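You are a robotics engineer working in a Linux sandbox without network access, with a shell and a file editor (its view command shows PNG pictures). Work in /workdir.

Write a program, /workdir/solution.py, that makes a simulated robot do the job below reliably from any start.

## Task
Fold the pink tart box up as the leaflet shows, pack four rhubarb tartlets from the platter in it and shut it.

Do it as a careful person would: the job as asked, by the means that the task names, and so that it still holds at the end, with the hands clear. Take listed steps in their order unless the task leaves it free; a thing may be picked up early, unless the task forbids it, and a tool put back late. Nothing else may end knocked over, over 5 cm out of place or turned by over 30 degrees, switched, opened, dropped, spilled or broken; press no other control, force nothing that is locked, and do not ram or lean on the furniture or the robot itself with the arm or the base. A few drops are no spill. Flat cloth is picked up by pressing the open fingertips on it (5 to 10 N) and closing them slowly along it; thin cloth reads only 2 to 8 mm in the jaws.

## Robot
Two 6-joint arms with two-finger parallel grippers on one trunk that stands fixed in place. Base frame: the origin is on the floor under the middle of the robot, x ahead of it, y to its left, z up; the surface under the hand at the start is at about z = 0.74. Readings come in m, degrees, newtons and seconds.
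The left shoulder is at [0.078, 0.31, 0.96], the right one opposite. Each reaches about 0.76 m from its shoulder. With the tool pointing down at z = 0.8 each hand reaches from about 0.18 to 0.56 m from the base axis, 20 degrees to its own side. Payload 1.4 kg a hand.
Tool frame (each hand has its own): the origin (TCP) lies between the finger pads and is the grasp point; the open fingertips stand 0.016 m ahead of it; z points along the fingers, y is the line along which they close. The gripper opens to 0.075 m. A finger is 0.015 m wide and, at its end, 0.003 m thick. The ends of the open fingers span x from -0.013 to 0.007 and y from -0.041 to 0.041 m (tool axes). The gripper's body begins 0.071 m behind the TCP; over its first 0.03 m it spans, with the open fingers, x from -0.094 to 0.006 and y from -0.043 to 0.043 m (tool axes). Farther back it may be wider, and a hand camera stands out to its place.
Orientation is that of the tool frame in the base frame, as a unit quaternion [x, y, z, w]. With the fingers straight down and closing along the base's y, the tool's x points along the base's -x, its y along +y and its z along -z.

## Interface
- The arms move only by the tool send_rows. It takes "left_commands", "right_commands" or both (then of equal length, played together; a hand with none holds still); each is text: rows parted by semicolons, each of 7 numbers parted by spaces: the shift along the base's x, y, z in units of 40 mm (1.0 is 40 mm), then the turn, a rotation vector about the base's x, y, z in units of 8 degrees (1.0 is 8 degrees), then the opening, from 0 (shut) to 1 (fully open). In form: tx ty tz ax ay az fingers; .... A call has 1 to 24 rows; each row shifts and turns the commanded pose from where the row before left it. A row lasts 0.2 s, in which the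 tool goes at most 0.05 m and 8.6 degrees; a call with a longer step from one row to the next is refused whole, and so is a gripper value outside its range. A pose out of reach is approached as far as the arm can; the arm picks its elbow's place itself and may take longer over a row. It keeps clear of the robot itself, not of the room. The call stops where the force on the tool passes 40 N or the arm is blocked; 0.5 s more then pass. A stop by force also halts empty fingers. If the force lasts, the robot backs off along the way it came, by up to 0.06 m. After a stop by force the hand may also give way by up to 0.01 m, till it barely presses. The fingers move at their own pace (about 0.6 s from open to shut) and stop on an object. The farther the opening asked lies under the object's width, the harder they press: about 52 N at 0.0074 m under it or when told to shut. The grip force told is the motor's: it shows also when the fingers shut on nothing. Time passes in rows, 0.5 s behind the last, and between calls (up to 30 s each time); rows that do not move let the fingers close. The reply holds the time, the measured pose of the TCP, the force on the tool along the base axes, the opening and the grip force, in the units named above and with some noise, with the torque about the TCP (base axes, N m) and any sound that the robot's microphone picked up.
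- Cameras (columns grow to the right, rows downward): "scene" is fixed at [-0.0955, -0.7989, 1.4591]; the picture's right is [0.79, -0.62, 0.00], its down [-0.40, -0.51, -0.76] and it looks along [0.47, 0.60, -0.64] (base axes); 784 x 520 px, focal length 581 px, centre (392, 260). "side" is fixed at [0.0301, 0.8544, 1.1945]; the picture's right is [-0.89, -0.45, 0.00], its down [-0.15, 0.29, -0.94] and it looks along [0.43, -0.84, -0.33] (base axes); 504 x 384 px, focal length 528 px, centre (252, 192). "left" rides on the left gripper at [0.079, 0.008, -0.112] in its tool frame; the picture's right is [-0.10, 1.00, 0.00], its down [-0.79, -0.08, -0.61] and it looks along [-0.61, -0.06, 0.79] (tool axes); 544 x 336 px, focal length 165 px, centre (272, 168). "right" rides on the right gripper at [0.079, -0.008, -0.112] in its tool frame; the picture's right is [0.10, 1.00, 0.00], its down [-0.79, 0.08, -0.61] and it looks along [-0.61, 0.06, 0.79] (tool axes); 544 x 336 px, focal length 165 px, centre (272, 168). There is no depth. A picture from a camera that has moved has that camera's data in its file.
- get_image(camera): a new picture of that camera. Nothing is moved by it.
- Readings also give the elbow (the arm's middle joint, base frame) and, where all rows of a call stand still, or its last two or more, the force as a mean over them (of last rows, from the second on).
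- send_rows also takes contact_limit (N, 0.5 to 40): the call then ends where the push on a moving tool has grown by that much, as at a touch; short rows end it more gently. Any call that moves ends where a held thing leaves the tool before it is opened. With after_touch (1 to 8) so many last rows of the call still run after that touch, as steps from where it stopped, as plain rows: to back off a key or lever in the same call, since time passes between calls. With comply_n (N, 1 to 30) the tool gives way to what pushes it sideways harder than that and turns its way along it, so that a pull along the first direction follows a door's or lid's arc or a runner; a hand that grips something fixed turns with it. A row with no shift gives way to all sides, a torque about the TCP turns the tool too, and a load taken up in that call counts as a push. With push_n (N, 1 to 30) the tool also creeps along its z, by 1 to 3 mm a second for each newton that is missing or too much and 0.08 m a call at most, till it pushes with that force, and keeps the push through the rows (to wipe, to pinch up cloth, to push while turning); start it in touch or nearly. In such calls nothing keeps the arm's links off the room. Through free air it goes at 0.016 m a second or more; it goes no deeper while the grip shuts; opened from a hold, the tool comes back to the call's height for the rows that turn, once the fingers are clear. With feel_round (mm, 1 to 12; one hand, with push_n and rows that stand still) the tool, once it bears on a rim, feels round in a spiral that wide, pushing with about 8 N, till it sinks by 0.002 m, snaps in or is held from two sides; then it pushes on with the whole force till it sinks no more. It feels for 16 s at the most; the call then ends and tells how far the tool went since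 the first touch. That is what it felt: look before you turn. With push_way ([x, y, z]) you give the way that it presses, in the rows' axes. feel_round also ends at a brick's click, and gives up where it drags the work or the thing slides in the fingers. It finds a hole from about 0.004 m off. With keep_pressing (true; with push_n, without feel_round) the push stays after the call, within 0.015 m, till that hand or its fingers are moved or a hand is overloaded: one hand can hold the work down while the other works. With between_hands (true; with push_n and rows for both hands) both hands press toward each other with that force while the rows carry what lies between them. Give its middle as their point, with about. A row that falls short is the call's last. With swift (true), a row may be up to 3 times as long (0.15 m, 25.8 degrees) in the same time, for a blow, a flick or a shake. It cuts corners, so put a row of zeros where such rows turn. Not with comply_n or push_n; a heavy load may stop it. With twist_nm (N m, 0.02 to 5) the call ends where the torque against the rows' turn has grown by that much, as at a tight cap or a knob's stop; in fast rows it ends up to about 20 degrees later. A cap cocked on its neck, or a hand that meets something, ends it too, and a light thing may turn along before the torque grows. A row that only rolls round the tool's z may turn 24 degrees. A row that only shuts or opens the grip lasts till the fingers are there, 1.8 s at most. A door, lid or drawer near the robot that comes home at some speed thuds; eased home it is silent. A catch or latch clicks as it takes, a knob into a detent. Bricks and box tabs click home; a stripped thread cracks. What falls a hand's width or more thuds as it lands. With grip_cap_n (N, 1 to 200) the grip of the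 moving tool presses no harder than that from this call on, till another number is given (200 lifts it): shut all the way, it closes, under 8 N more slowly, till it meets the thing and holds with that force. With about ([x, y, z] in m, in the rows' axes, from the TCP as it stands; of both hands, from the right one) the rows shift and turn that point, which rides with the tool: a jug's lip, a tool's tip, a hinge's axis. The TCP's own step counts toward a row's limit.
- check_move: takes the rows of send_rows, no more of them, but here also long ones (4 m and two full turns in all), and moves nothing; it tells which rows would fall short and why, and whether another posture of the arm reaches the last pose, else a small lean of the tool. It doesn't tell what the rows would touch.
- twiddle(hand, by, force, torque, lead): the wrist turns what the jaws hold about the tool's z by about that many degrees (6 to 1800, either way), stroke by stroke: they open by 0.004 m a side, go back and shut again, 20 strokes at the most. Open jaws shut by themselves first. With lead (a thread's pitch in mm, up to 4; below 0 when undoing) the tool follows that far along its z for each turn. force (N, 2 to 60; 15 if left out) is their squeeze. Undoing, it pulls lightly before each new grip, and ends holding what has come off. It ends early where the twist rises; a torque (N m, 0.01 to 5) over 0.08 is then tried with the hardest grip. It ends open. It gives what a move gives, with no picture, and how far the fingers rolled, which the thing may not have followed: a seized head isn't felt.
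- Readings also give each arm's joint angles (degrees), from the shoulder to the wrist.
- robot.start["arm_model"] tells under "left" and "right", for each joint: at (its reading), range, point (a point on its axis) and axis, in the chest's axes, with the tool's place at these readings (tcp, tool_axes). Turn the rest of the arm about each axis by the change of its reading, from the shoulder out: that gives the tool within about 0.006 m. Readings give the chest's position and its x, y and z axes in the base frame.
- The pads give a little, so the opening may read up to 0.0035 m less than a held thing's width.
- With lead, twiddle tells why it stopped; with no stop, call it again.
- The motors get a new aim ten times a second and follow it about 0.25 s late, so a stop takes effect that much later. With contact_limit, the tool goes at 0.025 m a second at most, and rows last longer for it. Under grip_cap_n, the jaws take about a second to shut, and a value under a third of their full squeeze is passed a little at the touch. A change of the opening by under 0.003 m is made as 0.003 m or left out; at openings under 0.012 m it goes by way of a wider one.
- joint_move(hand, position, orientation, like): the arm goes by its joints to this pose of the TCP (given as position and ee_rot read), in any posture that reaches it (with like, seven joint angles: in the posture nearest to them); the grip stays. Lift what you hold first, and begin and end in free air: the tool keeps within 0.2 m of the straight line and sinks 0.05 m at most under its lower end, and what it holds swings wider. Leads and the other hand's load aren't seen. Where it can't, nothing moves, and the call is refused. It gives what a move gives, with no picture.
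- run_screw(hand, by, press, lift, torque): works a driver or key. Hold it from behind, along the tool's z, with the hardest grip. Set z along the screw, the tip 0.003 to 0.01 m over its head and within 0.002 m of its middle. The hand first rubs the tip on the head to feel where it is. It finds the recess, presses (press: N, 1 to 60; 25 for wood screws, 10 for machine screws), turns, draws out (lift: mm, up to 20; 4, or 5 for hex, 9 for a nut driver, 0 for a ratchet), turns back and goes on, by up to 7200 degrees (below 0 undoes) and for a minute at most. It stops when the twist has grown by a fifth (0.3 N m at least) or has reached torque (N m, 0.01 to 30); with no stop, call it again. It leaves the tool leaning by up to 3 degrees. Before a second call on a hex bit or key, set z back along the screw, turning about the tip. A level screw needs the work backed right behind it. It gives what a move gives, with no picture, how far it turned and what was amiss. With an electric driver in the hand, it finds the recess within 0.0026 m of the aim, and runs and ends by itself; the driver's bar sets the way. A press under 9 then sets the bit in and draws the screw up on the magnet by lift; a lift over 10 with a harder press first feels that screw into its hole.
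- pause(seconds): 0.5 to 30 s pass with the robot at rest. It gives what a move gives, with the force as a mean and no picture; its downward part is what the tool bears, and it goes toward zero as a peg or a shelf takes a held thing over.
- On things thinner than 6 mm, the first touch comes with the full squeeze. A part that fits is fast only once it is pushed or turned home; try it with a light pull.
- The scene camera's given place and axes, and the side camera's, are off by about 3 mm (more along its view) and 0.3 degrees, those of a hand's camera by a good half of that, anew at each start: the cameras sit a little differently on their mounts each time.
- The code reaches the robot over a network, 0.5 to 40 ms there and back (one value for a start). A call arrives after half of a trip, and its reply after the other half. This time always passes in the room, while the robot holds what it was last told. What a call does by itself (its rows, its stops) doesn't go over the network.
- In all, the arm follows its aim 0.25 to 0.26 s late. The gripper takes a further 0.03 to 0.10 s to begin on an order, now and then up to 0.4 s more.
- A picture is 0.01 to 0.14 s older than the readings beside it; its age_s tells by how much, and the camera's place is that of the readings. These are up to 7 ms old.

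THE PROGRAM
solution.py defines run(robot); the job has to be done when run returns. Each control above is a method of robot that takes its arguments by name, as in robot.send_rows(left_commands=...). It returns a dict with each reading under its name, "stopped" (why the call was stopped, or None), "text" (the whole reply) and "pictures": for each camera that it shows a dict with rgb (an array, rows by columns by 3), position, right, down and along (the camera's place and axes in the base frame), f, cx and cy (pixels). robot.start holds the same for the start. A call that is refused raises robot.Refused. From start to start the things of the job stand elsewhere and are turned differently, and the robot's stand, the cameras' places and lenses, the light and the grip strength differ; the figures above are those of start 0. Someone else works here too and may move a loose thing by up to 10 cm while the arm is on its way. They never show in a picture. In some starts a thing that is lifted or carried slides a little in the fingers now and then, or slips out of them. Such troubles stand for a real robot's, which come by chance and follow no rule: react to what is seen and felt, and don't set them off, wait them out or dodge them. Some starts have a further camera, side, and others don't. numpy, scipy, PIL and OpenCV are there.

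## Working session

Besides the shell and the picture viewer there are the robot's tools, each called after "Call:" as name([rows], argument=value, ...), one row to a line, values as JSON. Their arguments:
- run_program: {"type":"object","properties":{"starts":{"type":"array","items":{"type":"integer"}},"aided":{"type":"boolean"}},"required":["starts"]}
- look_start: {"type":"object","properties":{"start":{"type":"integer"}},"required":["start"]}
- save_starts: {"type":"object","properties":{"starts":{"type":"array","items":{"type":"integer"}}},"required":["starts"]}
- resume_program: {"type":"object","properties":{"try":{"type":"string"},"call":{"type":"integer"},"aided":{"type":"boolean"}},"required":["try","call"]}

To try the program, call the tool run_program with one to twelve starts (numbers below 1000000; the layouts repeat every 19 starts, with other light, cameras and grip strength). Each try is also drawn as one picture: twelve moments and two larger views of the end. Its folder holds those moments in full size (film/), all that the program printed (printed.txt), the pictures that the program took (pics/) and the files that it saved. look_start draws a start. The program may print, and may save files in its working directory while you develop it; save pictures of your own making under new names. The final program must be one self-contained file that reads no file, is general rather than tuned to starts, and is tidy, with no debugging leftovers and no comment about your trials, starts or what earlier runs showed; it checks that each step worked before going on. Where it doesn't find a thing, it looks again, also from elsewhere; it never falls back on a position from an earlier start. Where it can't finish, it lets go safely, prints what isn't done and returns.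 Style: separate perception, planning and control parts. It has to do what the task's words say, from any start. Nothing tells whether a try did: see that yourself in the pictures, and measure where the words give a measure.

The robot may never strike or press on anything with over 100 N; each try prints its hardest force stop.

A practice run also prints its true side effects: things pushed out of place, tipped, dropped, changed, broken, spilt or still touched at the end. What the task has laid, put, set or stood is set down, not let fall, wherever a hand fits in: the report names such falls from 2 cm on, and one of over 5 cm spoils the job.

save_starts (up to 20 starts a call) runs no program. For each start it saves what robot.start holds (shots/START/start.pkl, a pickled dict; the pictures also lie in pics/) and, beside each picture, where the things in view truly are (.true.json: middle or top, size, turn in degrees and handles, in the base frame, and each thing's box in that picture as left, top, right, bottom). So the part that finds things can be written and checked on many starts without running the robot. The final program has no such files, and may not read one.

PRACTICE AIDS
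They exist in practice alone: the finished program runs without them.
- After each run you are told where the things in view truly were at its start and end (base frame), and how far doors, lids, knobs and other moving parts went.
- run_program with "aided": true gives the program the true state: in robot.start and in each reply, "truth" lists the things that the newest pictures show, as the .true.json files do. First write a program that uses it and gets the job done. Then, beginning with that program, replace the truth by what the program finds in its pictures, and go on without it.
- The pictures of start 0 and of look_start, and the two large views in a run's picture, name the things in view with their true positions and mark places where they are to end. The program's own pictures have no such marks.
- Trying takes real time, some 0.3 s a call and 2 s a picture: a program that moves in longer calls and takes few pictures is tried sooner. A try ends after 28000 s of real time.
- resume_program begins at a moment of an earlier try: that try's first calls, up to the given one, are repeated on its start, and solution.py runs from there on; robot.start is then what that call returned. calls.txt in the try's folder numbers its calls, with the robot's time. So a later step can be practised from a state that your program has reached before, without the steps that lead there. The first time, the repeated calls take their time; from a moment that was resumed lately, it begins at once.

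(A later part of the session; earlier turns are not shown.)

Call:
run_program(starts=[228,229,230,231,232,233,234,235,236,237,238,239])

```text
start 228: the program ran to its end; ended at 1082 s after 572 calls; force stops 1, the hardest at 40 N; side effects: none; picture: runs/108_start228/film.png
truly, at the start (base frame, m): pink tart box middle [0.414, -0.271, 0.741], turned 175.0 degrees; rhubarb tartlet middle [0.417, 0.175, 0.76], turned -40.0 degrees; pink tart box inside top [0.414, -0.273, 0.743], turned 175.0 degrees; rhubarb tartlet middle [0.463, 0.093, 0.76], turned -114.0 degrees; rhubarb tartlet middle [0.386, 0.05, 0.76], turned -151.0 degrees; rhubarb tartlet middle [0.34, 0.132, 0.76], turned -77.0 degrees; pink tart box right front ear middle [0.313, -0.144, 0.741], turned to -0.0 degrees (shut 90.0, open 0.0); pink tart box right side middle [0.303, -0.261, 0.741], turned to 0.0 degrees (shut 90.0, open 0.0); pink tart box front wall middle [0.424, -0.155, 0.741], turned to -0.0 degrees (shut 90.0, open 0.0); pink tart box wall top middle [0.427, -0.126, 0.741], turned to -0.0 degrees (shut 90.0, open 0.0); pink tart box inner wall middle [0.429, -0.098, 0.741], turned to 0.0 degrees (shut 90.0, open 0.0); pink tart box right back ear middle [0.293, -0.377, 0.741], turned to 0.0 degrees (shut 90.0, open 0.0); gift crate middle [0.495, 0.47, 0.76], turned -90.0 degrees; pink tart box left front ear middle [0.535, -0.164, 0.741], turned to -0.0 degrees (shut 90.0, open 0.0); pink tart box back wall middle [0.404, -0.387, 0.741], turned to -0.0 degrees (shut 90.0, open 0.0); pink tart box left side middle [0.525, -0.281, 0.741], turned to 0.0 degrees (shut 90.0, open 0.0)
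truly, at the end (base frame, m): pink tart box middle [0.375, -0.168, 0.741], turned -168.0 degrees; pink tart box inside top [0.375, -0.169, 0.743], turned -168.0 degrees; pink tart box right back ear middle [0.335, -0.266, 0.767], turned to 89.6 degrees (shut 90.0, open 0.0); pink tart box back wall middle [0.393, -0.258, 0.767], turned to 87.6 degrees (shut 90.0, open 0.0); pink tart box right lid wing middle [0.296, -0.188, 0.769], turned to 92.8 degrees (shut 90.0, open 0.0); pink tart box right side middle [0.29, -0.185, 0.767], turned to 89.6 degrees (shut 90.0, open 0.0); pink tart box lid middle [0.376, -0.175, 0.788], turned to 94.5 degrees (shut 90.0, open 0.0); gift crate middle [0.495, 0.47, 0.76], turned -90.0 degrees; pink tart box left side middle [0.46, -0.15, 0.767], turned to 89.6 degrees (shut 90.0, open 0.0); pink tart box wall top middle [0.357, -0.081, 0.792], turned to 87.0 degrees (shut 90.0, open 0.0); pink tart box lid flap middle [0.359, -0.089, 0.764], turned to 85.2 degrees (shut 90.0, open 0.0); pink tart box inner wall middle [0.358, -0.085, 0.767], turned to 92.1 degrees (shut 90.0, open 0.0); platter middle [0.402, 0.112, 0.744], turned 29.0 degrees; pink tart box front wall middle [0.356, -0.078, 0.767], turned to 89.4 degrees (shut 90.0, open 0.0)
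truly, parts that move: pink tart box right front ear turns from 90 (shut) to 0 (open) degrees: -0 at the start, -1 to 158 on the way, 89.6 at the end; pink tart box right side turns from 90 (shut) to 0 (open) degrees: 0 at the start, 0 to 132.9 on the way, 89.6 at the end; pink tart box front wall turns from 90 (shut) to 0 (open) degrees: -0 at the start, -1.1 to 92.1 on the way, 89.4 at the end; pink tart box wall top turns from 90 (shut) to 0 (open) degrees: -0 at the start, -1.4 to 87.3 on the way, 87 at the end; pink tart box inner wall turns from 90 (shut) to 0 (open) degrees: 0 at the start, 0 to 138.9 on the way, 92.1 at the end; pink tart box right back ear turns from 90 (shut) to 0 (open) degrees: 0 at the start, -0.2 to 158 on the way, 89.6 at the end; pink tart box left front ear turns from 90 (shut) to 0 (open) degrees: -0 at the start, -0.7 to 157.4 on the way, 89.6 at the end; pink tart box back wall turns from 90 (shut) to 0 (open) degrees: -0 at the start, -1.9 to 90.5 on the way, 87.6 at the end
folding the inner panel: the jaws are empty
The box is folded, packed and shut.

start 229: the program ran to its end; ended at 1046 s after 577 calls; force stops 0; side effects: tartlet broken; picture: runs/108_start229/film.png
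truly, at the start (base frame, m): pink tart box middle [0.315, -0.185, 0.741], turned -179.0 degrees; rhubarb tartlet middle [0.262, 0.155, 0.76], turned 71.0 degrees; pink tart box inside top [0.315, -0.187, 0.743], turned -179.0 degrees; rhubarb tartlet middle [0.323, 0.227, 0.76], turned -3.0 degrees; rhubarb tartlet middle [0.39, 0.171, 0.76], turned -40.0 degrees; rhubarb tartlet middle [0.329, 0.099, 0.76], turned 34.0 degrees; platter middle [0.326, 0.163, 0.744], turned 140.0 degrees; pink tart box front wall middle [0.313, -0.068, 0.741], turned to -0.0 degrees (shut 90.0, open 0.0); pink tart box wall top middle [0.312, -0.04, 0.741], turned to -0.0 degrees (shut 90.0, open 0.0); pink tart box inner wall middle [0.311, -0.012, 0.741], turned to 0.0 degrees (shut 90.0, open 0.0); pink tart box right front ear middle [0.201, -0.07, 0.741], turned to -0.0 degrees (shut 90.0, open 0.0); pink tart box left front ear middle [0.424, -0.065, 0.741], turned to -0.0 degrees (shut 90.0, open 0.0); pink tart box right side middle [0.204, -0.187, 0.741], turned to 0.0 degrees (shut 90.0, open 0.0); pink tart box left side middle [0.427, -0.182, 0.741], turned to 0.0 degrees (shut 90.0, open 0.0); pink tart box back wall middle [0.318, -0.302, 0.741], turned to -0.0 degrees (shut 90.0, open 0.0); pink tart box right back ear middle [0.207, -0.304, 0.741], turned to 0.0 degrees (shut 90.0, open 0.0)
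truly, at the end (base frame, m): pink tart box middle [0.397, -0.128, 0.741], turned -168.0 degrees; pink tart box inside top [0.397, -0.13, 0.743], turned -168.0 degrees; pink tart box right back ear middle [0.357, -0.227, 0.767], turned to 89.5 degrees (shut 90.0, open 0.0); pink tart box back wall middle [0.416, -0.219, 0.767], turned to 87.6 degrees (shut 90.0, open 0.0); pink tart box right lid wing middle [0.317, -0.15, 0.769], turned to 89.7 degrees (shut 90.0, open 0.0); pink tart box right side middle [0.312, -0.146, 0.767], turned to 89.6 degrees (shut 90.0, open 0.0); platter middle [0.326, 0.163, 0.744], turned 140.0 degrees; pink tart box lid middle [0.398, -0.135, 0.788], turned to 94.6 degrees (shut 90.0, open 0.0); gift crate middle [0.495, 0.57, 0.76], turned -90.0 degrees; pink tart box left side middle [0.481, -0.111, 0.767], turned to 89.6 degrees (shut 90.0, open 0.0); pink tart box wall top middle [0.378, -0.042, 0.792], turned to 87.7 degrees (shut 90.0, open 0.0); pink tart box lid flap middle [0.38, -0.05, 0.764], turned to 85.2 degrees (shut 90.0, open 0.0); pink tart box inner wall middle [0.379, -0.046, 0.767], turned to 91.5 degrees (shut 90.0, open 0.0); pink tart box front wall middle [0.378, -0.039, 0.767], turned to 89.4 degrees (shut 90.0, open 0.0)
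truly, parts that move: pink tart box front wall turns from 90 (shut) to 0 (open) degrees: -0 at the start, -1.8 to 90.7 on the way, 89.4 at the end; pink tart box wall top turns from 90 (shut) to 0 (open) degrees: -0 at the start, -0.4 to 88.3 on the way, 87.7 at the end; pink tart box inner wall turns from 90 (shut) to 0 (open) degrees: 0 at the start, -0.3 to 138 on the way, 91.5 at the end; pink tart box right front ear turns from 90 (shut) to 0 (open) degrees: -0 at the start, -0.3 to 159 on the way, 89.6 at the end; pink tart box left front ear turns from 90 (shut) to 0 (open) degrees: -0 at the start, -0.6 to 157.2 on the way, 89.6 at the end; pink tart box right side turns from 90 (shut) to 0 (open) degrees: 0 at the start, 0 to 132.4 on the way, 89.6 at the end; pink tart box left side turns from 90 (shut) to 0 (open) degrees: 0 at the start, 0 to 131.9 on the way, 89.6 at the end; pink tart box back wall turns from 90 (shut) to 0 (open) degrees: -0 at the start, -1.9 to 90.6 on the way, 87.6 at the end
folding the near panel: the jaws are empty
The box is folded, packed and shut.

start 230: the program ran to its end; ended at 1025 s after 534 calls; force stops 0; side effects: none; picture: runs/108_start230/film.png
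truly, at the start (base frame, m): pink tart box middle [0.346, -0.143, 0.741], turned 167.0 degrees; rhubarb tartlet middle [0.348, 0.15, 0.76], turned -88.0 degrees; pink tart box inside top [0.345, -0.145, 0.743], turned 167.0 degrees; rhubarb tartlet middle [0.344, 0.238, 0.76], turned -51.0 degrees; rhubarb tartlet middle [0.254, 0.146, 0.76], turned -14.0 degrees; rhubarb tartlet middle [0.25, 0.234, 0.76], turned 23.0 degrees; platter middle [0.299, 0.192, 0.744], turned 92.0 degrees; pink tart box front wall middle [0.371, -0.029, 0.741], turned to -0.0 degrees (shut 90.0, open 0.0); pink tart box right side middle [0.237, -0.119, 0.741], turned to 0.0 degrees (shut 90.0, open 0.0); pink tart box right front ear middle [0.263, -0.004, 0.741], turned to -0.0 degrees (shut 90.0, open 0.0); pink tart box wall top middle [0.377, -0.001, 0.741], turned to -0.0 degrees (shut 90.0, open 0.0); pink tart box inner wall middle [0.384, 0.026, 0.741], turned to 0.0 degrees (shut 90.0, open 0.0); pink tart box left side middle [0.455, -0.167, 0.741], turned to 0.0 degrees (shut 90.0, open 0.0); pink tart box left front ear middle [0.48, -0.053, 0.741], turned to -0.0 degrees (shut 90.0, open 0.0); pink tart box back wall middle [0.32, -0.257, 0.741], turned to -0.0 degrees (shut 90.0, open 0.0); pink tart box right back ear middle [0.212, -0.232, 0.741], turned to 0.0 degrees (shut 90.0, open 0.0)
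truly, at the end (base frame, m): pink tart box middle [0.42, -0.133, 0.741], turned -166.0 degrees; pink tart box inside top [0.421, -0.135, 0.743], turned -166.0 degrees; pink tart box right back ear middle [0.385, -0.233, 0.767], turned to 89.5 degrees (shut 90.0, open 0.0); platter middle [0.299, 0.192, 0.744], turned 92.0 degrees; pink tart box back wall middle [0.443, -0.223, 0.767], turned to 87.5 degrees (shut 90.0, open 0.0); pink tart box right lid wing middle [0.342, -0.157, 0.771], turned to 89.9 degrees (shut 90.0, open 0.0); pink tart box right side middle [0.336, -0.154, 0.767], turned to 89.3 degrees (shut 90.0, open 0.0); pink tart box lid middle [0.422, -0.14, 0.791], turned to 93.1 degrees (shut 90.0, open 0.0); gift crate middle [0.495, 0.62, 0.76], turned -90.0 degrees; pink tart box wall top middle [0.399, -0.048, 0.792], turned to 88.2 degrees (shut 90.0, open 0.0); pink tart box lid flap middle [0.401, -0.056, 0.769], turned to 86.6 degrees (shut 90.0, open 0.0); pink tart box left side middle [0.505, -0.112, 0.767], turned to 89.3 degrees (shut 90.0, open 0.0); pink tart box inner wall middle [0.4, -0.051, 0.767], turned to 91.0 degrees (shut 90.0, open 0.0); pink tart box front wall middle [0.398, -0.044, 0.767], turned to 89.4 degrees (shut 90.0, open 0.0)
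truly, parts that move: pink tart box front wall turns from 90 (shut) to 0 (open) degrees: -0 at the start, -1.8 to 90.7 on the way, 89.4 at the end; pink tart box right side turns from 90 (shut) to 0 (open) degrees: 0 at the start, 0 to 131.4 on the way, 89.3 at the end; pink tart box right front ear turns from 90 (shut) to 0 (open) degrees: -0 at the start, -0.2 to 158.6 on the way, 89.6 at the end; pink tart box wall top turns from 90 (shut) to 0 (open) degrees: -0 at the start, -0.5 to 88.5 on the way, 88.2 at the end; pink tart box inner wall turns from 90 (shut) to 0 (open) degrees: 0 at the start, 0 to 139.4 on the way, 91 at the end; pink tart box left side turns from 90 (shut) to 0 (open) degrees: 0 at the start, 0 to 130.4 on the way, 89.3 at the end; pink tart box left front ear turns from 90 (shut) to 0 (open) degrees: -0 at the start, -0.4 to 156.5 on the way, 89.6 at the end; pink tart box back wall turns from 90 (shut) to 0 (open) degrees: -0 at the start, -1.8 to 90.5 on the way, 87.5 at the end
The box is folded, packed and shut.

start 231: the program ran to its end; ended at 1070 s after 580 calls; force stops 0; side effects: none; picture: runs/108_start231/film.png
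truly, at the start (base frame, m): pink tart box middle [0.438, -0.09, 0.741], turned 162.0 degrees; rhubarb tartlet middle [0.54, 0.21, 0.76], turned 65.0 degrees; pink tart box inside top [0.438, -0.092, 0.743], turned 162.0 degrees; rhubarb tartlet middle [0.668, 0.212, 0.76], turned -46.0 degrees; rhubarb tartlet middle [0.6, 0.147, 0.76], turned 28.0 degrees; rhubarb tartlet middle [0.608, 0.275, 0.76], turned -9.0 degrees; pink tart box right side middle [0.332, -0.056, 0.741], turned to -0.0 degrees (shut 90.0, open 0.0); pink tart box right back ear middle [0.297, -0.167, 0.741], turned to 0.0 degrees (shut 90.0, open 0.0); pink tart box right front ear middle [0.368, 0.056, 0.741], turned to -0.0 degrees (shut 90.0, open 0.0); pink tart box back wall middle [0.403, -0.201, 0.741], turned to -0.0 degrees (shut 90.0, open 0.0); pink tart box front wall middle [0.474, 0.021, 0.741], turned to -0.0 degrees (shut 90.0, open 0.0); pink tart box right lid wing middle [0.271, -0.28, 0.741], turned to 0.0 degrees (shut 90.0, open 0.0); pink tart box inner wall middle [0.491, 0.075, 0.741], turned to -0.0 degrees (shut 90.0, open 0.0); pink tart box wall top middle [0.483, 0.048, 0.741], turned to -0.0 degrees (shut 90.0, open 0.0); platter middle [0.604, 0.211, 0.744], turned 134.0 degrees; pink tart box lid middle [0.369, -0.308, 0.741], turned to -0.0 degrees (shut 90.0, open 0.0)
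truly, at the end (base frame, m): pink tart box middle [0.395, -0.037, 0.741], turned -169.0 degrees; pink tart box inside top [0.396, -0.039, 0.743], turned -169.0 degrees; pink tart box back wall middle [0.413, -0.128, 0.767], turned to 87.6 degrees (shut 90.0, open 0.0); pink tart box right lid wing middle [0.316, -0.057, 0.769], turned to 92.4 degrees (shut 90.0, open 0.0); pink tart box right side middle [0.311, -0.054, 0.767], turned to 91.5 degrees (shut 90.0, open 0.0); pink tart box wall top middle [0.379, 0.049, 0.792], turned to 86.7 degrees (shut 90.0, open 0.0); pink tart box front wall middle [0.378, 0.053, 0.767], turned to 89.4 degrees (shut 90.0, open 0.0); pink tart box lid middle [0.397, -0.044, 0.788], turned to 94.5 degrees (shut 90.0, open 0.0); pink tart box inner wall middle [0.379, 0.046, 0.767], turned to 92.5 degrees (shut 90.0, open 0.0); pink tart box lid flap middle [0.38, 0.041, 0.764], turned to 85.2 degrees (shut 90.0, open 0.0); platter middle [0.604, 0.211, 0.744], turned 134.0 degrees
truly, parts that move: pink tart box right side turns from 90 (shut) to 0 (open) degrees: -0 at the start, -0 to 132.8 on the way, 91.5 at the end; pink tart box right back ear turns from 90 (shut) to 0 (open) degrees: 0 at the start, -0.4 to 157.3 on the way, 89.5 at the end; pink tart box right front ear turns from 90 (shut) to 0 (open) degrees: -0 at the start, -0.5 to 157.7 on the way, 89.6 at the end; pink tart box back wall turns from 90 (shut) to 0 (open) degrees: -0 at the start, -1.9 to 90.5 on the way, 87.6 at the end; pink tart box front wall turns from 90 (shut) to 0 (open) degrees: -0 at the start, -1.7 to 90.7 on the way, 89.4 at the end; pink tart box right lid wing turns from 90 (shut) to 0 (open) degrees: 0 at the start, 0 to 160.7 on the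 way, 92.4 at the end; pink tart box inner wall turns from 90 (shut) to 0 (open) degrees: -0 at the start, -0.3 to 135.9 on the way, 92.5 at the end; pink tart box wall top turns from 90 (shut) to 0 (open) degrees: -0 at the start, -0 to 87 on the way, 86.7 at the end
packing tartlet 1: the tartlet is not where it was
The box is folded, packed and shut.

start 232: the program ran to its end; ended at 1098 s after 593 calls; force stops 1, the hardest at 40 N; side effects: none; picture: runs/108_start232/film.png
truly, at the start (base frame, m): pink tart box middle [0.436, -0.278, 0.741], turned 174.0 degrees; rhubarb tartlet middle [0.429, 0.124, 0.76], turned 63.0 degrees; pink tart box inside top [0.435, -0.279, 0.743], turned 174.0 degrees; rhubarb tartlet middle [0.499, 0.186, 0.76], turned -11.0 degrees; rhubarb tartlet middle [0.557, 0.12, 0.76], turned -48.0 degrees; rhubarb tartlet middle [0.487, 0.058, 0.76], turned 26.0 degrees; pink tart box right front ear middle [0.337, -0.149, 0.741], turned to -0.0 degrees (shut 90.0, open 0.0); pink tart box right side middle [0.324, -0.266, 0.741], turned to 0.0 degrees (shut 90.0, open 0.0); pink tart box front wall middle [0.448, -0.161, 0.741], turned to -0.0 degrees (shut 90.0, open 0.0); pink tart box wall top middle [0.451, -0.133, 0.741], turned to -0.0 degrees (shut 90.0, open 0.0); pink tart box inner wall middle [0.454, -0.105, 0.741], turned to 0.0 degrees (shut 90.0, open 0.0); gift crate middle [0.545, 0.52, 0.76], turned -90.0 degrees; pink tart box right back ear middle [0.312, -0.381, 0.741], turned to 0.0 degrees (shut 90.0, open 0.0); pink tart box back wall middle [0.423, -0.394, 0.741], turned to -0.0 degrees (shut 90.0, open 0.0); pink tart box left front ear middle [0.559, -0.172, 0.741], turned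 to -0.0 degrees (shut 90.0, open 0.0); pink tart box left side middle [0.547, -0.289, 0.741], turned to 0.0 degrees (shut 90.0, open 0.0)
truly, at the end (base frame, m): pink tart box middle [0.368, -0.147, 0.741], turned -172.0 degrees; pink tart box inside top [0.368, -0.149, 0.743], turned -172.0 degrees; pink tart box right back ear middle [0.322, -0.243, 0.767], turned to 90.0 degrees (shut 90.0, open 0.0); pink tart box back wall middle [0.38, -0.239, 0.767], turned to 87.9 degrees (shut 90.0, open 0.0); pink tart box right lid wing middle [0.288, -0.163, 0.769], turned to 91.5 degrees (shut 90.0, open 0.0); pink tart box right side middle [0.282, -0.159, 0.767], turned to 89.6 degrees (shut 90.0, open 0.0); pink tart box lid middle [0.369, -0.154, 0.788], turned to 94.3 degrees (shut 90.0, open 0.0); gift crate middle [0.545, 0.52, 0.76], turned -90.0 degrees; pink tart box left side middle [0.454, -0.136, 0.767], turned to 89.6 degrees (shut 90.0, open 0.0); pink tart box wall top middle [0.356, -0.06, 0.792], turned to 87.6 degrees (shut 90.0, open 0.0); pink tart box lid flap middle [0.357, -0.068, 0.764], turned to 85.5 degrees (shut 90.0, open 0.0); pink tart box inner wall middle [0.357, -0.064, 0.767], turned to 91.6 degrees (shut 90.0, open 0.0); pink tart box front wall middle [0.356, -0.056, 0.767], turned to 89.4 degrees (shut 90.0, open 0.0); platter middle [0.493, 0.122, 0.744], turned 132.0 degrees
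truly, parts that move: pink tart box right front ear turns from 90 (shut) to 0 (open) degrees: -0 at the start, -0.2 to 158.7 on the way, 89.6 at the end; pink tart box right side turns from 90 (shut) to 0 (open) degrees: 0 at the start, 0 to 133.5 on the way, 89.6 at the end; pink tart box front wall turns from 90 (shut) to 0 (open) degrees: -0 at the start, -1.7 to 90.7 on the way, 89.4 at the end; pink tart box wall top turns from 90 (shut) to 0 (open) degrees: -0 at the start, -0.2 to 88.4 on the way, 87.6 at the end; pink tart box inner wall turns from 90 (shut) to 0 (open) degrees: 0 at the start, 0 to 138 on the way, 91.6 at the end; pink tart box right back ear turns from 90 (shut) to 0 (open) degrees: 0 at the start, -0.4 to 158.4 on the way, 90 at the end; pink tart box back wall turns from 90 (shut) to 0 (open) degrees: -0 at the start, -1.8 to 90.5 on the way, 87.9 at the end; pink tart box left front ear turns from 90 (shut) to 0 (open) degrees: -0 at the start, -0.3 to 128.8 on the way, 89.6 at the end
folding the near panel: the squeeze was stopped
folding the far panel: the jaws are empty
The box is folded, packed and shut.

start 233: the program ran to its end; ended at 1226 s after 673 calls; force stops 1, the hardest at 40 N; side effects: tartlet broken; picture: runs/108_start233/film.png
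truly, at the start (base frame, m): pink tart box middle [0.291, -0.227, 0.741], turned 149.0 degrees; rhubarb tartlet middle [0.31, 0.145, 0.76], turned -41.0 degrees; pink tart box inside top [0.291, -0.229, 0.743], turned 149.0 degrees; rhubarb tartlet middle [0.232, 0.104, 0.76], turned -78.0 degrees; rhubarb tartlet middle [0.354, 0.062, 0.76], turned -115.0 degrees; rhubarb tartlet middle [0.276, 0.021, 0.76], turned -152.0 degrees; platter middle [0.293, 0.083, 0.744], turned 28.0 degrees; pink tart box left side middle [0.387, -0.285, 0.741], turned to -0.0 degrees (shut 90.0, open 0.0); pink tart box left front ear middle [0.448, -0.185, 0.741], turned to -0.0 degrees (shut 90.0, open 0.0); pink tart box front wall middle [0.352, -0.127, 0.741], turned to -0.0 degrees (shut 90.0, open 0.0); pink tart box left back ear middle [0.326, -0.384, 0.741], turned to 0.0 degrees (shut 90.0, open 0.0); pink tart box wall top middle [0.367, -0.103, 0.741], turned to -0.0 degrees (shut 90.0, open 0.0); pink tart box back wall middle [0.231, -0.327, 0.741], turned to -0.0 degrees (shut 90.0, open 0.0); pink tart box inner wall middle [0.382, -0.079, 0.741], turned to -0.0 degrees (shut 90.0, open 0.0); pink tart box right side middle [0.196, -0.169, 0.741], turned to 0.0 degrees (shut 90.0, open 0.0); pink tart box right front ear middle [0.257, -0.069, 0.741], turned to 0.0 degrees (shut 90.0, open 0.0)
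truly, at the end (base frame, m): pink tart box middle [0.38, -0.16, 0.741], turned -168.0 degrees; pink tart box inside top [0.38, -0.162, 0.743], turned -168.0 degrees; pink tart box right back ear middle [0.34, -0.258, 0.767], turned to 89.6 degrees (shut 90.0, open 0.0); pink tart box back wall middle [0.398, -0.251, 0.767], turned to 87.6 degrees (shut 90.0, open 0.0); pink tart box right lid wing middle [0.301, -0.181, 0.769], turned to 91.7 degrees (shut 90.0, open 0.0); pink tart box right side middle [0.295, -0.178, 0.767], turned to 89.6 degrees (shut 90.0, open 0.0); pink tart box lid middle [0.381, -0.167, 0.788], turned to 94.5 degrees (shut 90.0, open 0.0); gift crate middle [0.495, 0.47, 0.76], turned -90.0 degrees; pink tart box left side middle [0.464, -0.142, 0.767], turned to 89.6 degrees (shut 90.0, open 0.0); pink tart box wall top middle [0.362, -0.073, 0.792], turned to 88.2 degrees (shut 90.0, open 0.0); platter middle [0.291, 0.089, 0.744], turned 26.0 degrees; pink tart box lid flap middle [0.363, -0.081, 0.764], turned to 83.7 degrees (shut 90.0, open 0.0); pink tart box inner wall middle [0.362, -0.076, 0.767], turned to 92.2 degrees (shut 90.0, open 0.0); pink tart box front wall middle [0.361, -0.07, 0.767], turned to 89.5 degrees (shut 90.0, open 0.0); box leaflet middle [0.653, -0.222, 0.873], turned -97.0 degrees
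truly, parts that move: pink tart box left side turns from 90 (shut) to 0 (open) degrees: -0 at the start, -0 to 133.6 on the way, 89.6 at the end; pink tart box left front ear turns from 90 (shut) to 0 (open) degrees: -0 at the start, -0.8 to 158.7 on the way, 89.6 at the end; pink tart box front wall turns from 90 (shut) to 0 (open) degrees: -0 at the start, -1.6 to 91.1 on the way, 89.5 at the end; pink tart box left back ear turns from 90 (shut) to 0 (open) degrees: 0 at the start, -2.5 to 158.4 on the way, 89.6 at the end; pink tart box wall top turns from 90 (shut) to 0 (open) degrees: -0 at the start, -2.3 to 89.5 on the way, 88.2 at the end; pink tart box back wall turns from 90 (shut) to 0 (open) degrees: -0 at the start, -1.8 to 90.5 on the way, 87.6 at the end; pink tart box inner wall turns from 90 (shut) to 0 (open) degrees: -0 at the start, -0 to 135.3 on the way, 92.2 at the end; pink tart box right side turns from 90 (shut) to 0 (open) degrees: 0 at the start, 0 to 132.1 on the way, 89.6 at the end
folding the far panel: the hands do not reach
folding the near panel: the squeeze was stopped
folding the near panel: the jaws are empty
folding the inner panel: the jaws are empty
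The box is folded, packed and shut.

start 234: the program ran to its end; ended at 1082 s after 599 calls; force stops 0; side effects: none; picture: runs/108_start234/film.png
truly, at the start (base frame, m): pink tart box middle [0.452, -0.155, 0.741], turned -160.0 degrees; rhubarb tartlet middle [0.546, 0.123, 0.76], turned 154.0 degrees; pink tart box inside top [0.452, -0.156, 0.743], turned -160.0 degrees; rhubarb tartlet middle [0.545, 0.252, 0.76], turned 43.0 degrees; rhubarb tartlet middle [0.481, 0.191, 0.76], turned 80.0 degrees; rhubarb tartlet middle [0.61, 0.183, 0.76], turned 117.0 degrees; pink tart box right front ear middle [0.306, -0.084, 0.741], turned to -0.0 degrees (shut 90.0, open 0.0); pink tart box wall top middle [0.401, -0.019, 0.741], turned to -0.0 degrees (shut 90.0, open 0.0); pink tart box inner wall middle [0.391, 0.007, 0.741], turned to 0.0 degrees (shut 90.0, open 0.0); pink tart box front wall middle [0.411, -0.045, 0.741], turned to -0.0 degrees (shut 90.0, open 0.0); pink tart box right side middle [0.347, -0.194, 0.741], turned to 0.0 degrees (shut 90.0, open 0.0); pink tart box left front ear middle [0.515, -0.006, 0.741], turned to -0.0 degrees (shut 90.0, open 0.0); pink tart box right back ear middle [0.388, -0.303, 0.741], turned to 0.0 degrees (shut 90.0, open 0.0); pink tart box left side middle [0.556, -0.116, 0.741], turned to 0.0 degrees (shut 90.0, open 0.0); gift crate middle [0.595, 0.57, 0.76], turned -90.0 degrees; pink tart box back wall middle [0.493, -0.264, 0.741], turned to -0.0 degrees (shut 90.0, open 0.0)
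truly, at the end (base frame, m): pink tart box middle [0.379, -0.076, 0.741], turned -170.0 degrees; pink tart box inside top [0.379, -0.077, 0.743], turned -170.0 degrees; pink tart box right back ear middle [0.337, -0.173, 0.767], turned to 89.6 degrees (shut 90.0, open 0.0); pink tart box back wall middle [0.395, -0.167, 0.767], turned to 87.6 degrees (shut 90.0, open 0.0); pink tart box right lid wing middle [0.3, -0.094, 0.769], turned to 93.6 degrees (shut 90.0, open 0.0); pink tart box right side middle [0.294, -0.091, 0.767], turned to 89.6 degrees (shut 90.0, open 0.0); pink tart box lid middle [0.38, -0.083, 0.788], turned to 94.5 degrees (shut 90.0, open 0.0); platter middle [0.546, 0.187, 0.744], turned -137.0 degrees; gift crate middle [0.595, 0.57, 0.76], turned -90.0 degrees; pink tart box wall top middle [0.363, 0.011, 0.792], turned to 87.7 degrees (shut 90.0, open 0.0); pink tart box left side middle [0.464, -0.061, 0.767], turned to 89.6 degrees (shut 90.0, open 0.0); pink tart box front wall middle [0.363, 0.015, 0.767], turned to 89.4 degrees (shut 90.0, open 0.0)
truly, parts that move: pink tart box right front ear turns from 90 (shut) to 0 (open) degrees: -0 at the start, -0.9 to 155.2 on the way, 89.6 at the end; pink tart box wall top turns from 90 (shut) to 0 (open) degrees: -0 at the start, -0.1 to 89 on the way, 87.7 at the end; pink tart box inner wall turns from 90 (shut) to 0 (open) degrees: 0 at the start, -0.1 to 139.5 on the way, 91.4 at the end; pink tart box front wall turns from 90 (shut) to 0 (open) degrees: -0 at the start, -3.2 to 90.7 on the way, 89.4 at the end; pink tart box right side turns from 90 (shut) to 0 (open) degrees: 0 at the start, 0 to 135 on the way, 89.6 at the end; pink tart box left front ear turns from 90 (shut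) to 0 (open) degrees: -0 at the start, -0 to 145 on the way, 89.6 at the end; pink tart box right back ear turns from 90 (shut) to 0 (open) degrees: 0 at the start, -1.9 to 156.6 on the way, 89.6 at the end; pink tart box left side turns from 90 (shut) to 0 (open) degrees: 0 at the start, 0 to 132.1 on the way, 89.6 at the end
folding the inner panel: the jaws are empty
folding the far back ear: a finger has landed on the card
packing tartlet 2: the jaws do not get down round the tartlet
The box is folded, packed and shut.

start 235: the program ran to its end; ended at 1333 s after 761 calls; force stops 1, the hardest at 40 N; side effects: none; picture: runs/108_start235/film.png
truly, at the start (base frame, m): pink tart box middle [0.492, -0.125, 0.741], turned -160.0 degrees; rhubarb tartlet middle [0.46, 0.275, 0.76], turned -1.0 degrees; pink tart box inside top [0.492, -0.127, 0.743], turned -160.0 degrees; rhubarb tartlet middle [0.529, 0.22, 0.76], turned -38.0 degrees; rhubarb tartlet middle [0.471, 0.147, 0.76], turned 36.0 degrees; rhubarb tartlet middle [0.402, 0.201, 0.76], turned 73.0 degrees; pink tart box right front ear middle [0.347, -0.053, 0.741], turned to -0.0 degrees (shut 90.0, open 0.0); pink tart box right side middle [0.387, -0.163, 0.741], turned to 0.0 degrees (shut 90.0, open 0.0); platter middle [0.466, 0.211, 0.744], turned 142.0 degrees; pink tart box front wall middle [0.452, -0.015, 0.741], turned to -0.0 degrees (shut 90.0, open 0.0); pink tart box wall top middle [0.442, 0.011, 0.741], turned to -0.0 degrees (shut 90.0, open 0.0); pink tart box inner wall middle [0.433, 0.038, 0.741], turned to -0.0 degrees (shut 90.0, open 0.0); pink tart box right back ear middle [0.427, -0.272, 0.741], turned to 0.0 degrees (shut 90.0, open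 0.0); pink tart box back wall middle [0.532, -0.235, 0.741], turned to -0.0 degrees (shut 90.0, open 0.0); pink tart box left front ear middle [0.557, 0.023, 0.741], turned to -0.0 degrees (shut 90.0, open 0.0); pink tart box left side middle [0.597, -0.087, 0.741], turned to 0.0 degrees (shut 90.0, open 0.0)
truly, at the end (base frame, m): pink tart box middle [0.399, -0.182, 0.741], turned -160.0 degrees; pink tart box inside top [0.4, -0.183, 0.743], turned -160.0 degrees; pink tart box right back ear middle [0.374, -0.285, 0.767], turned to 89.7 degrees (shut 90.0, open 0.0); pink tart box right lid wing middle [0.324, -0.214, 0.769], turned to 90.1 degrees (shut 90.0, open 0.0); pink tart box right side middle [0.318, -0.211, 0.767], turned to 89.6 degrees (shut 90.0, open 0.0); pink tart box back wall middle [0.431, -0.269, 0.767], turned to 87.6 degrees (shut 90.0, open 0.0); pink tart box lid middle [0.402, -0.188, 0.788], turned to 94.5 degrees (shut 90.0, open 0.0); platter middle [0.466, 0.211, 0.744], turned 142.0 degrees; pink tart box wall top middle [0.369, -0.098, 0.792], turned to 87.4 degrees (shut 90.0, open 0.0); pink tart box lid flap middle [0.372, -0.106, 0.764], turned to 85.2 degrees (shut 90.0, open 0.0); pink tart box left lid wing middle [0.477, -0.158, 0.769], turned to 91.6 degrees (shut 90.0, open 0.0); pink tart box inner wall middle [0.37, -0.102, 0.767], turned to 91.8 degrees (shut 90.0, open 0.0); pink tart box front wall middle [0.368, -0.095, 0.767], turned to 89.4 degrees (shut 90.0, open 0.0); pink tart box left side middle [0.481, -0.152, 0.767], turned to 89.6 degrees (shut 90.0, open 0.0)
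truly, parts that move: pink tart box right front ear turns from 90 (shut) to 0 (open) degrees: -0 at the start, -1 to 158.2 on the way, 91.9 at the end; pink tart box right side turns from 90 (shut) to 0 (open) degrees: 0 at the start, 0 to 132.9 on the way, 89.6 at the end; pink tart box front wall turns from 90 (shut) to 0 (open) degrees: -0 at the start, -1 to 90.7 on the way, 89.4 at the end; pink tart box wall top turns from 90 (shut) to 0 (open) degrees: -0 at the start, -0.4 to 88.8 on the way, 87.4 at the end; pink tart box inner wall turns from 90 (shut) to 0 (open) degrees: -0 at the start, -0.1 to 137.5 on the way, 91.8 at the end; pink tart box right back ear turns from 90 (shut) to 0 (open) degrees: 0 at the start, 0 to 157.9 on the way, 89.7 at the end; pink tart box back wall turns from 90 (shut) to 0 (open) degrees: -0 at the start, -2 to 90.5 on the way, 87.6 at the end; pink tart box left front ear turns from 90 (shut) to 0 (open) degrees: -0 at the start, -0.1 to 157.8 on the way, 89.6 at the end
folding the near panel: the jaws are empty
folding the near panel: the jaws are empty
folding the near panel: the squeeze was stopped
folding the near panel: the jaws are empty
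folding the near panel: the jaws are empty
folding the near panel: the jaws are empty
folding the near panel: the jaws are empty
folding the near panel: the jaws are empty
folding the inner panel: the jaws are empty
folding the far wing panel: the jaws are empty
folding the flap panel: the jaws are empty
The box is folded, packed and shut.

start 236: the program ran to its end; ended at 1069 s after 577 calls; force stops 0; side effects: none; picture: runs/108_start236/film.png
truly, at the start (base frame, m): pink tart box middle [0.461, -0.28, 0.741], turned -174.0 degrees; rhubarb tartlet middle [0.473, 0.181, 0.76], turned 69.0 degrees; pink tart box inside top [0.461, -0.281, 0.743], turned -174.0 degrees; rhubarb tartlet middle [0.528, 0.065, 0.76], turned 180.0 degrees; rhubarb tartlet middle [0.56, 0.147, 0.76], turned 143.0 degrees; rhubarb tartlet middle [0.441, 0.099, 0.76], turned 106.0 degrees; pink tart box right front ear middle [0.338, -0.175, 0.741], turned to -0.0 degrees (shut 90.0, open 0.0); platter middle [0.501, 0.123, 0.744], turned -111.0 degrees; pink tart box inner wall middle [0.443, -0.108, 0.741], turned to -0.0 degrees (shut 90.0, open 0.0); pink tart box wall top middle [0.446, -0.135, 0.741], turned to -0.0 degrees (shut 90.0, open 0.0); pink tart box front wall middle [0.449, -0.164, 0.741], turned to -0.0 degrees (shut 90.0, open 0.0); pink tart box right side middle [0.35, -0.291, 0.741], turned to 0.0 degrees (shut 90.0, open 0.0); pink tart box left front ear middle [0.56, -0.151, 0.741], turned to -0.0 degrees (shut 90.0, open 0.0); pink tart box right back ear middle [0.362, -0.407, 0.741], turned to 0.0 degrees (shut 90.0, open 0.0); pink tart box left side middle [0.572, -0.268, 0.741], turned to 0.0 degrees (shut 90.0, open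 0.0); pink tart box back wall middle [0.473, -0.396, 0.741], turned to -0.0 degrees (shut 90.0, open 0.0)
truly, at the end (base frame, m): pink tart box middle [0.363, -0.168, 0.741], turned -172.0 degrees; pink tart box inside top [0.363, -0.169, 0.743], turned -172.0 degrees; pink tart box right back ear middle [0.317, -0.263, 0.767], turned to 89.6 degrees (shut 90.0, open 0.0); pink tart box back wall middle [0.375, -0.26, 0.767], turned to 87.6 degrees (shut 90.0, open 0.0); pink tart box right lid wing middle [0.283, -0.183, 0.769], turned to 92.2 degrees (shut 90.0, open 0.0); pink tart box right side middle [0.277, -0.18, 0.767], turned to 89.6 degrees (shut 90.0, open 0.0); pink tart box lid middle [0.364, -0.175, 0.788], turned to 94.5 degrees (shut 90.0, open 0.0); pink tart box left lid wing middle [0.443, -0.161, 0.769], turned to 94.3 degrees (shut 90.0, open 0.0); pink tart box left side middle [0.448, -0.156, 0.767], turned to 89.6 degrees (shut 90.0, open 0.0); gift crate middle [0.545, 0.52, 0.76], turned -90.0 degrees; pink tart box wall top middle [0.35, -0.08, 0.792], turned to 88.6 degrees (shut 90.0, open 0.0); pink tart box lid flap middle [0.352, -0.088, 0.764], turned to 85.2 degrees (shut 90.0, open 0.0); pink tart box inner wall middle [0.351, -0.084, 0.767], turned to 90.6 degrees (shut 90.0, open 0.0); pink tart box front wall middle [0.35, -0.077, 0.767], turned to 89.4 degrees (shut 90.0, open 0.0); platter middle [0.501, 0.123, 0.744], turned -111.0 degrees
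truly, parts that move: pink tart box right front ear turns from 90 (shut) to 0 (open) degrees: -0 at the start, -0.6 to 153.8 on the way, 89.6 at the end; pink tart box inner wall turns from 90 (shut) to 0 (open) degrees: -0 at the start, -0 to 138.8 on the way, 90.6 at the end; pink tart box wall top turns from 90 (shut) to 0 (open) degrees: -0 at the start, -0.3 to 88.8 on the way, 88.6 at the end; pink tart box front wall turns from 90 (shut) to 0 (open) degrees: -0 at the start, -3.2 to 90.6 on the way, 89.4 at the end; pink tart box right side turns from 90 (shut) to 0 (open) degrees: 0 at the start, 0 to 133.4 on the way, 89.6 at the end; pink tart box left front ear turns from 90 (shut) to 0 (open) degrees: -0 at the start, -0 to 144.7 on the way, 89.6 at the end; pink tart box right back ear turns from 90 (shut) to 0 (open) degrees: 0 at the start, -0.7 to 157.8 on the way, 89.6 at the end; pink tart box left side turns from 90 (shut) to 0 (open) degrees: 0 at the start, 0 to 131.4 on the way, 89.6 at the end
folding the near panel: the jaws are empty
folding the near front ear: the jaws are empty
The box is folded, packed and shut.

start 237: the program ran to its end; ended at 1059 s after 566 calls; force stops 0; side effects: none; picture: runs/108_start237/film.png
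truly, at the start (base frame, m): pink tart box middle [0.39, -0.201, 0.741], turned 143.0 degrees; rhubarb tartlet middle [0.347, 0.259, 0.76], turned 65.0 degrees; pink tart box inside top [0.389, -0.202, 0.743], turned 143.0 degrees; rhubarb tartlet middle [0.31, 0.179, 0.76], turned 102.0 degrees; rhubarb tartlet middle [0.396, 0.139, 0.76], turned 176.0 degrees; rhubarb tartlet middle [0.432, 0.219, 0.76], turned 139.0 degrees; platter middle [0.371, 0.199, 0.744], turned -115.0 degrees; pink tart box right front ear middle [0.37, -0.04, 0.741], turned to -0.0 degrees (shut 90.0, open 0.0); pink tart box right side middle [0.3, -0.134, 0.741], turned to 0.0 degrees (shut 90.0, open 0.0); pink tart box right back ear middle [0.231, -0.228, 0.741], turned to 0.0 degrees (shut 90.0, open 0.0); pink tart box front wall middle [0.459, -0.107, 0.741], turned to -0.0 degrees (shut 90.0, open 0.0); pink tart box wall top middle [0.476, -0.084, 0.741], turned to -0.0 degrees (shut 90.0, open 0.0); pink tart box inner wall middle [0.493, -0.062, 0.741], turned to 0.0 degrees (shut 90.0, open 0.0); pink tart box back wall middle [0.32, -0.295, 0.741], turned to -0.0 degrees (shut 90.0, open 0.0); pink tart box right lid wing middle [0.17, -0.326, 0.741], turned to 0.0 degrees (shut 90.0, open 0.0); pink tart box left front ear middle [0.549, -0.173, 0.741], turned to -0.0 degrees (shut 90.0, open 0.0)
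truly, at the end (base frame, m): pink tart box middle [0.373, -0.147, 0.741], turned -166.0 degrees; pink tart box inside top [0.373, -0.149, 0.743], turned -166.0 degrees; pink tart box right back ear middle [0.336, -0.247, 0.767], turned to 89.7 degrees (shut 90.0, open 0.0); pink tart box back wall middle [0.394, -0.237, 0.767], turned to 87.6 degrees (shut 90.0, open 0.0); pink tart box right lid wing middle [0.294, -0.171, 0.769], turned to 89.5 degrees (shut 90.0, open 0.0); pink tart box right side middle [0.288, -0.167, 0.767], turned to 89.5 degrees (shut 90.0, open 0.0); platter middle [0.371, 0.199, 0.744], turned -115.0 degrees; pink tart box lid middle [0.374, -0.154, 0.789], turned to 94.2 degrees (shut 90.0, open 0.0); gift crate middle [0.495, 0.57, 0.76], turned -90.0 degrees; pink tart box left side middle [0.457, -0.127, 0.767], turned to 89.5 degrees (shut 90.0, open 0.0); pink tart box wall top middle [0.352, -0.061, 0.792], turned to 85.9 degrees (shut 90.0, open 0.0); pink tart box lid flap middle [0.354, -0.069, 0.765], turned to 85.5 degrees (shut 90.0, open 0.0); pink tart box inner wall middle [0.353, -0.065, 0.767], turned to 93.3 degrees (shut 90.0, open 0.0); pink tart box front wall middle [0.351, -0.058, 0.767], turned to 89.4 degrees (shut 90.0, open 0.0)
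truly, parts that move: pink tart box right front ear turns from 90 (shut) to 0 (open) degrees: -0 at the start, -0.2 to 158.8 on the way, 92.1 at the end; pink tart box right side turns from 90 (shut) to 0 (open) degrees: 0 at the start, 0 to 131.8 on the way, 89.5 at the end; pink tart box right back ear turns from 90 (shut) to 0 (open) degrees: 0 at the start, -1.4 to 157.2 on the way, 89.7 at the end; pink tart box front wall turns from 90 (shut) to 0 (open) degrees: -0 at the start, -2.2 to 90.9 on the way, 89.4 at the end; pink tart box wall top turns from 90 (shut) to 0 (open) degrees: -0 at the start, -0 to 86.8 on the way, 85.9 at the end; pink tart box inner wall turns from 90 (shut) to 0 (open) degrees: 0 at the start, 0 to 137.3 on the way, 93.3 at the end; pink tart box back wall turns from 90 (shut) to 0 (open) degrees: -0 at the start, -1.9 to 90.5 on the way, 87.6 at the end; pink tart box right lid wing turns from 90 (shut) to 0 (open) degrees: 0 at the start, 0 to 155.7 on the way, 89.5 at the end
folding the far panel: the jaws are empty
folding the inner panel: the jaws are empty
The box is folded, packed and shut.

start 238: the program ran to its end; ended at 1010 s after 568 calls; force stops 1, the hardest at 40 N; side effects: none; picture: runs/108_start238/film.png
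truly, at the start (base frame, m): pink tart box middle [0.483, -0.306, 0.741], turned 156.0 degrees; rhubarb tartlet middle [0.597, 0.004, 0.76], turned -177.0 degrees; pink tart box inside top [0.482, -0.307, 0.743], turned 156.0 degrees; rhubarb tartlet middle [0.65, 0.082, 0.76], turned -103.0 degrees; rhubarb tartlet middle [0.577, 0.132, 0.76], turned -140.0 degrees; rhubarb tartlet middle [0.524, 0.054, 0.76], turned 146.0 degrees; pink tart box right side middle [0.381, -0.26, 0.741], turned to 0.0 degrees (shut 90.0, open 0.0); pink tart box right front ear middle [0.428, -0.153, 0.741], turned to -0.0 degrees (shut 90.0, open 0.0); pink tart box right back ear middle [0.334, -0.367, 0.741], turned to 0.0 degrees (shut 90.0, open 0.0); gift crate middle [0.645, 0.47, 0.76], turned -90.0 degrees; pink tart box front wall middle [0.53, -0.199, 0.741], turned to -0.0 degrees (shut 90.0, open 0.0); pink tart box wall top middle [0.542, -0.173, 0.741], turned to -0.0 degrees (shut 90.0, open 0.0); pink tart box inner wall middle [0.553, -0.147, 0.741], turned to 0.0 degrees (shut 90.0, open 0.0); pink tart box back wall middle [0.436, -0.412, 0.741], turned to -0.0 degrees (shut 90.0, open 0.0); pink tart box right lid wing middle [0.296, -0.476, 0.741], turned to 0.0 degrees (shut 90.0, open 0.0); pink tart box left side middle [0.585, -0.351, 0.741], turned to 0.0 degrees (shut 90.0, open 0.0)
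truly, at the end (base frame, m): pink tart box middle [0.379, -0.12, 0.741], turned -160.0 degrees; pink tart box inside top [0.379, -0.122, 0.743], turned -160.0 degrees; pink tart box right back ear middle [0.355, -0.223, 0.767], turned to 89.6 degrees (shut 90.0, open 0.0); pink tart box back wall middle [0.411, -0.207, 0.767], turned to 87.6 degrees (shut 90.0, open 0.0); pink tart box right lid wing middle [0.304, -0.153, 0.769], turned to 92.1 degrees (shut 90.0, open 0.0); pink tart box right side middle [0.297, -0.15, 0.767], turned to 89.6 degrees (shut 90.0, open 0.0); pink tart box lid middle [0.381, -0.127, 0.788], turned to 94.6 degrees (shut 90.0, open 0.0); pink tart box wall top middle [0.348, -0.037, 0.792], turned to 88.2 degrees (shut 90.0, open 0.0); pink tart box left side middle [0.46, -0.09, 0.767], turned to 89.6 degrees (shut 90.0, open 0.0); pink tart box lid flap middle [0.351, -0.045, 0.764], turned to 85.2 degrees (shut 90.0, open 0.0); pink tart box inner wall middle [0.349, -0.041, 0.767], turned to 91.0 degrees (shut 90.0, open 0.0); pink tart box front wall middle [0.346, -0.034, 0.767], turned to 89.4 degrees (shut 90.0, open 0.0); gift crate middle [0.645, 0.47, 0.76], turned -90.0 degrees
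truly, parts that move: pink tart box right side turns from 90 (shut) to 0 (open) degrees: 0 at the start, 0 to 133.2 on the way, 89.6 at the end; pink tart box right front ear turns from 90 (shut) to 0 (open) degrees: -0 at the start, -0 to 159.3 on the way, 89.6 at the end; pink tart box right back ear turns from 90 (shut) to 0 (open) degrees: 0 at the start, -1.1 to 157.9 on the way, 89.6 at the end; pink tart box front wall turns from 90 (shut) to 0 (open) degrees: -0 at the start, -2.4 to 90.6 on the way, 89.4 at the end; pink tart box wall top turns from 90 (shut) to 0 (open) degrees: -0 at the start, -1 to 89 on the way, 88.2 at the end; pink tart box inner wall turns from 90 (shut) to 0 (open) degrees: 0 at the start, 0 to 129.8 on the way, 91 at the end; pink tart box back wall turns from 90 (shut) to 0 (open) degrees: -0 at the start, -1.9 to 90.5 on the way, 87.6 at the end; pink tart box right lid wing turns from 90 (shut) to 0 (open) degrees: 0 at the start, 0 to 160.4 on the way, 92.1 at the end
folding the near panel: the squeeze was stopped
The box is folded, packed and shut.

start 239: the program ran to its end; ended at 1099 s after 574 calls; force stops 0; side effects: none; picture: runs/108_start239/film.png
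truly, at the start (base frame, m): pink tart box middle [0.384, -0.123, 0.741], turned 165.0 degrees; rhubarb tartlet middle [0.254, 0.225, 0.76], turned 79.0 degrees; pink tart box inside top [0.384, -0.125, 0.743], turned 165.0 degrees; rhubarb tartlet middle [0.383, 0.215, 0.76], turned 116.0 degrees; rhubarb tartlet middle [0.32, 0.284, 0.76], turned 42.0 degrees; rhubarb tartlet middle [0.317, 0.156, 0.76], turned 153.0 degrees; pink tart box right front ear middle [0.307, 0.019, 0.741], turned to -0.0 degrees (shut 90.0, open 0.0); pink tart box right side middle [0.276, -0.095, 0.741], turned to 0.0 degrees (shut 90.0, open 0.0); platter middle [0.318, 0.22, 0.744], turned -138.0 degrees; pink tart box front wall middle [0.414, -0.011, 0.741], turned to -0.0 degrees (shut 90.0, open 0.0); pink tart box wall top middle [0.421, 0.017, 0.741], turned to -0.0 degrees (shut 90.0, open 0.0); pink tart box inner wall middle [0.429, 0.044, 0.741], turned to 0.0 degrees (shut 90.0, open 0.0); pink tart box right back ear middle [0.247, -0.207, 0.741], turned to 0.0 degrees (shut 90.0, open 0.0); pink tart box back wall middle [0.354, -0.236, 0.741], turned to -0.0 degrees (shut 90.0, open 0.0); pink tart box left front ear middle [0.522, -0.038, 0.741], turned to -0.0 degrees (shut 90.0, open 0.0); pink tart box left side middle [0.492, -0.152, 0.741], turned to 0.0 degrees (shut 90.0, open 0.0)
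truly, at the end (base frame, m): pink tart box middle [0.367, -0.18, 0.741], turned -159.0 degrees; pink tart box inside top [0.367, -0.182, 0.743], turned -159.0 degrees; pink tart box right back ear middle [0.343, -0.283, 0.767], turned to 89.8 degrees (shut 90.0, open 0.0); pink tart box back wall middle [0.399, -0.267, 0.767], turned to 87.7 degrees (shut 90.0, open 0.0); pink tart box right lid wing middle [0.293, -0.212, 0.769], turned to 94.9 degrees (shut 90.0, open 0.0); pink tart box right side middle [0.285, -0.211, 0.767], turned to 89.5 degrees (shut 90.0, open 0.0); pink tart box lid middle [0.369, -0.187, 0.789], turned to 94.0 degrees (shut 90.0, open 0.0); platter middle [0.319, 0.22, 0.744], turned -138.0 degrees; pink tart box wall top middle [0.336, -0.097, 0.792], turned to 87.1 degrees (shut 90.0, open 0.0); pink tart box left side middle [0.448, -0.15, 0.767], turned to 89.5 degrees (shut 90.0, open 0.0); pink tart box lid flap middle [0.338, -0.105, 0.766], turned to 85.7 degrees (shut 90.0, open 0.0); pink tart box inner wall middle [0.337, -0.101, 0.767], turned to 92.1 degrees (shut 90.0, open 0.0); pink tart box front wall middle [0.334, -0.094, 0.767], turned to 89.4 degrees (shut 90.0, open 0.0); gift crate middle [0.495, 0.62, 0.76], turned -90.0 degrees
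truly, parts that move: pink tart box right front ear turns from 90 (shut) to 0 (open) degrees: -0 at the start, -0.4 to 153 on the way, 89.6 at the end; pink tart box right side turns from 90 (shut) to 0 (open) degrees: 0 at the start, 0 to 132.9 on the way, 89.5 at the end; pink tart box front wall turns from 90 (shut) to 0 (open) degrees: -0 at the start, -1.2 to 90.7 on the way, 89.4 at the end; pink tart box wall top turns from 90 (shut) to 0 (open) degrees: -0 at the start, -0.4 to 87.5 on the way, 87.1 at the end; pink tart box inner wall turns from 90 (shut) to 0 (open) degrees: 0 at the start, -0.3 to 134.9 on the way, 92.1 at the end; pink tart box right back ear turns from 90 (shut) to 0 (open) degrees: 0 at the start, -0.2 to 158.7 on the way, 89.8 at the end; pink tart box back wall turns from 90 (shut) to 0 (open) degrees: -0 at the start, -1.8 to 90.5 on the way, 87.7 at the end; pink tart box left front ear turns from 90 (shut) to 0 (open) degrees: -0 at the start, -0.1 to 143.7 on the way, 89.6 at the end
packing tartlet 4: the tartlet is not where it was
The box is folded, packed and shut.
```

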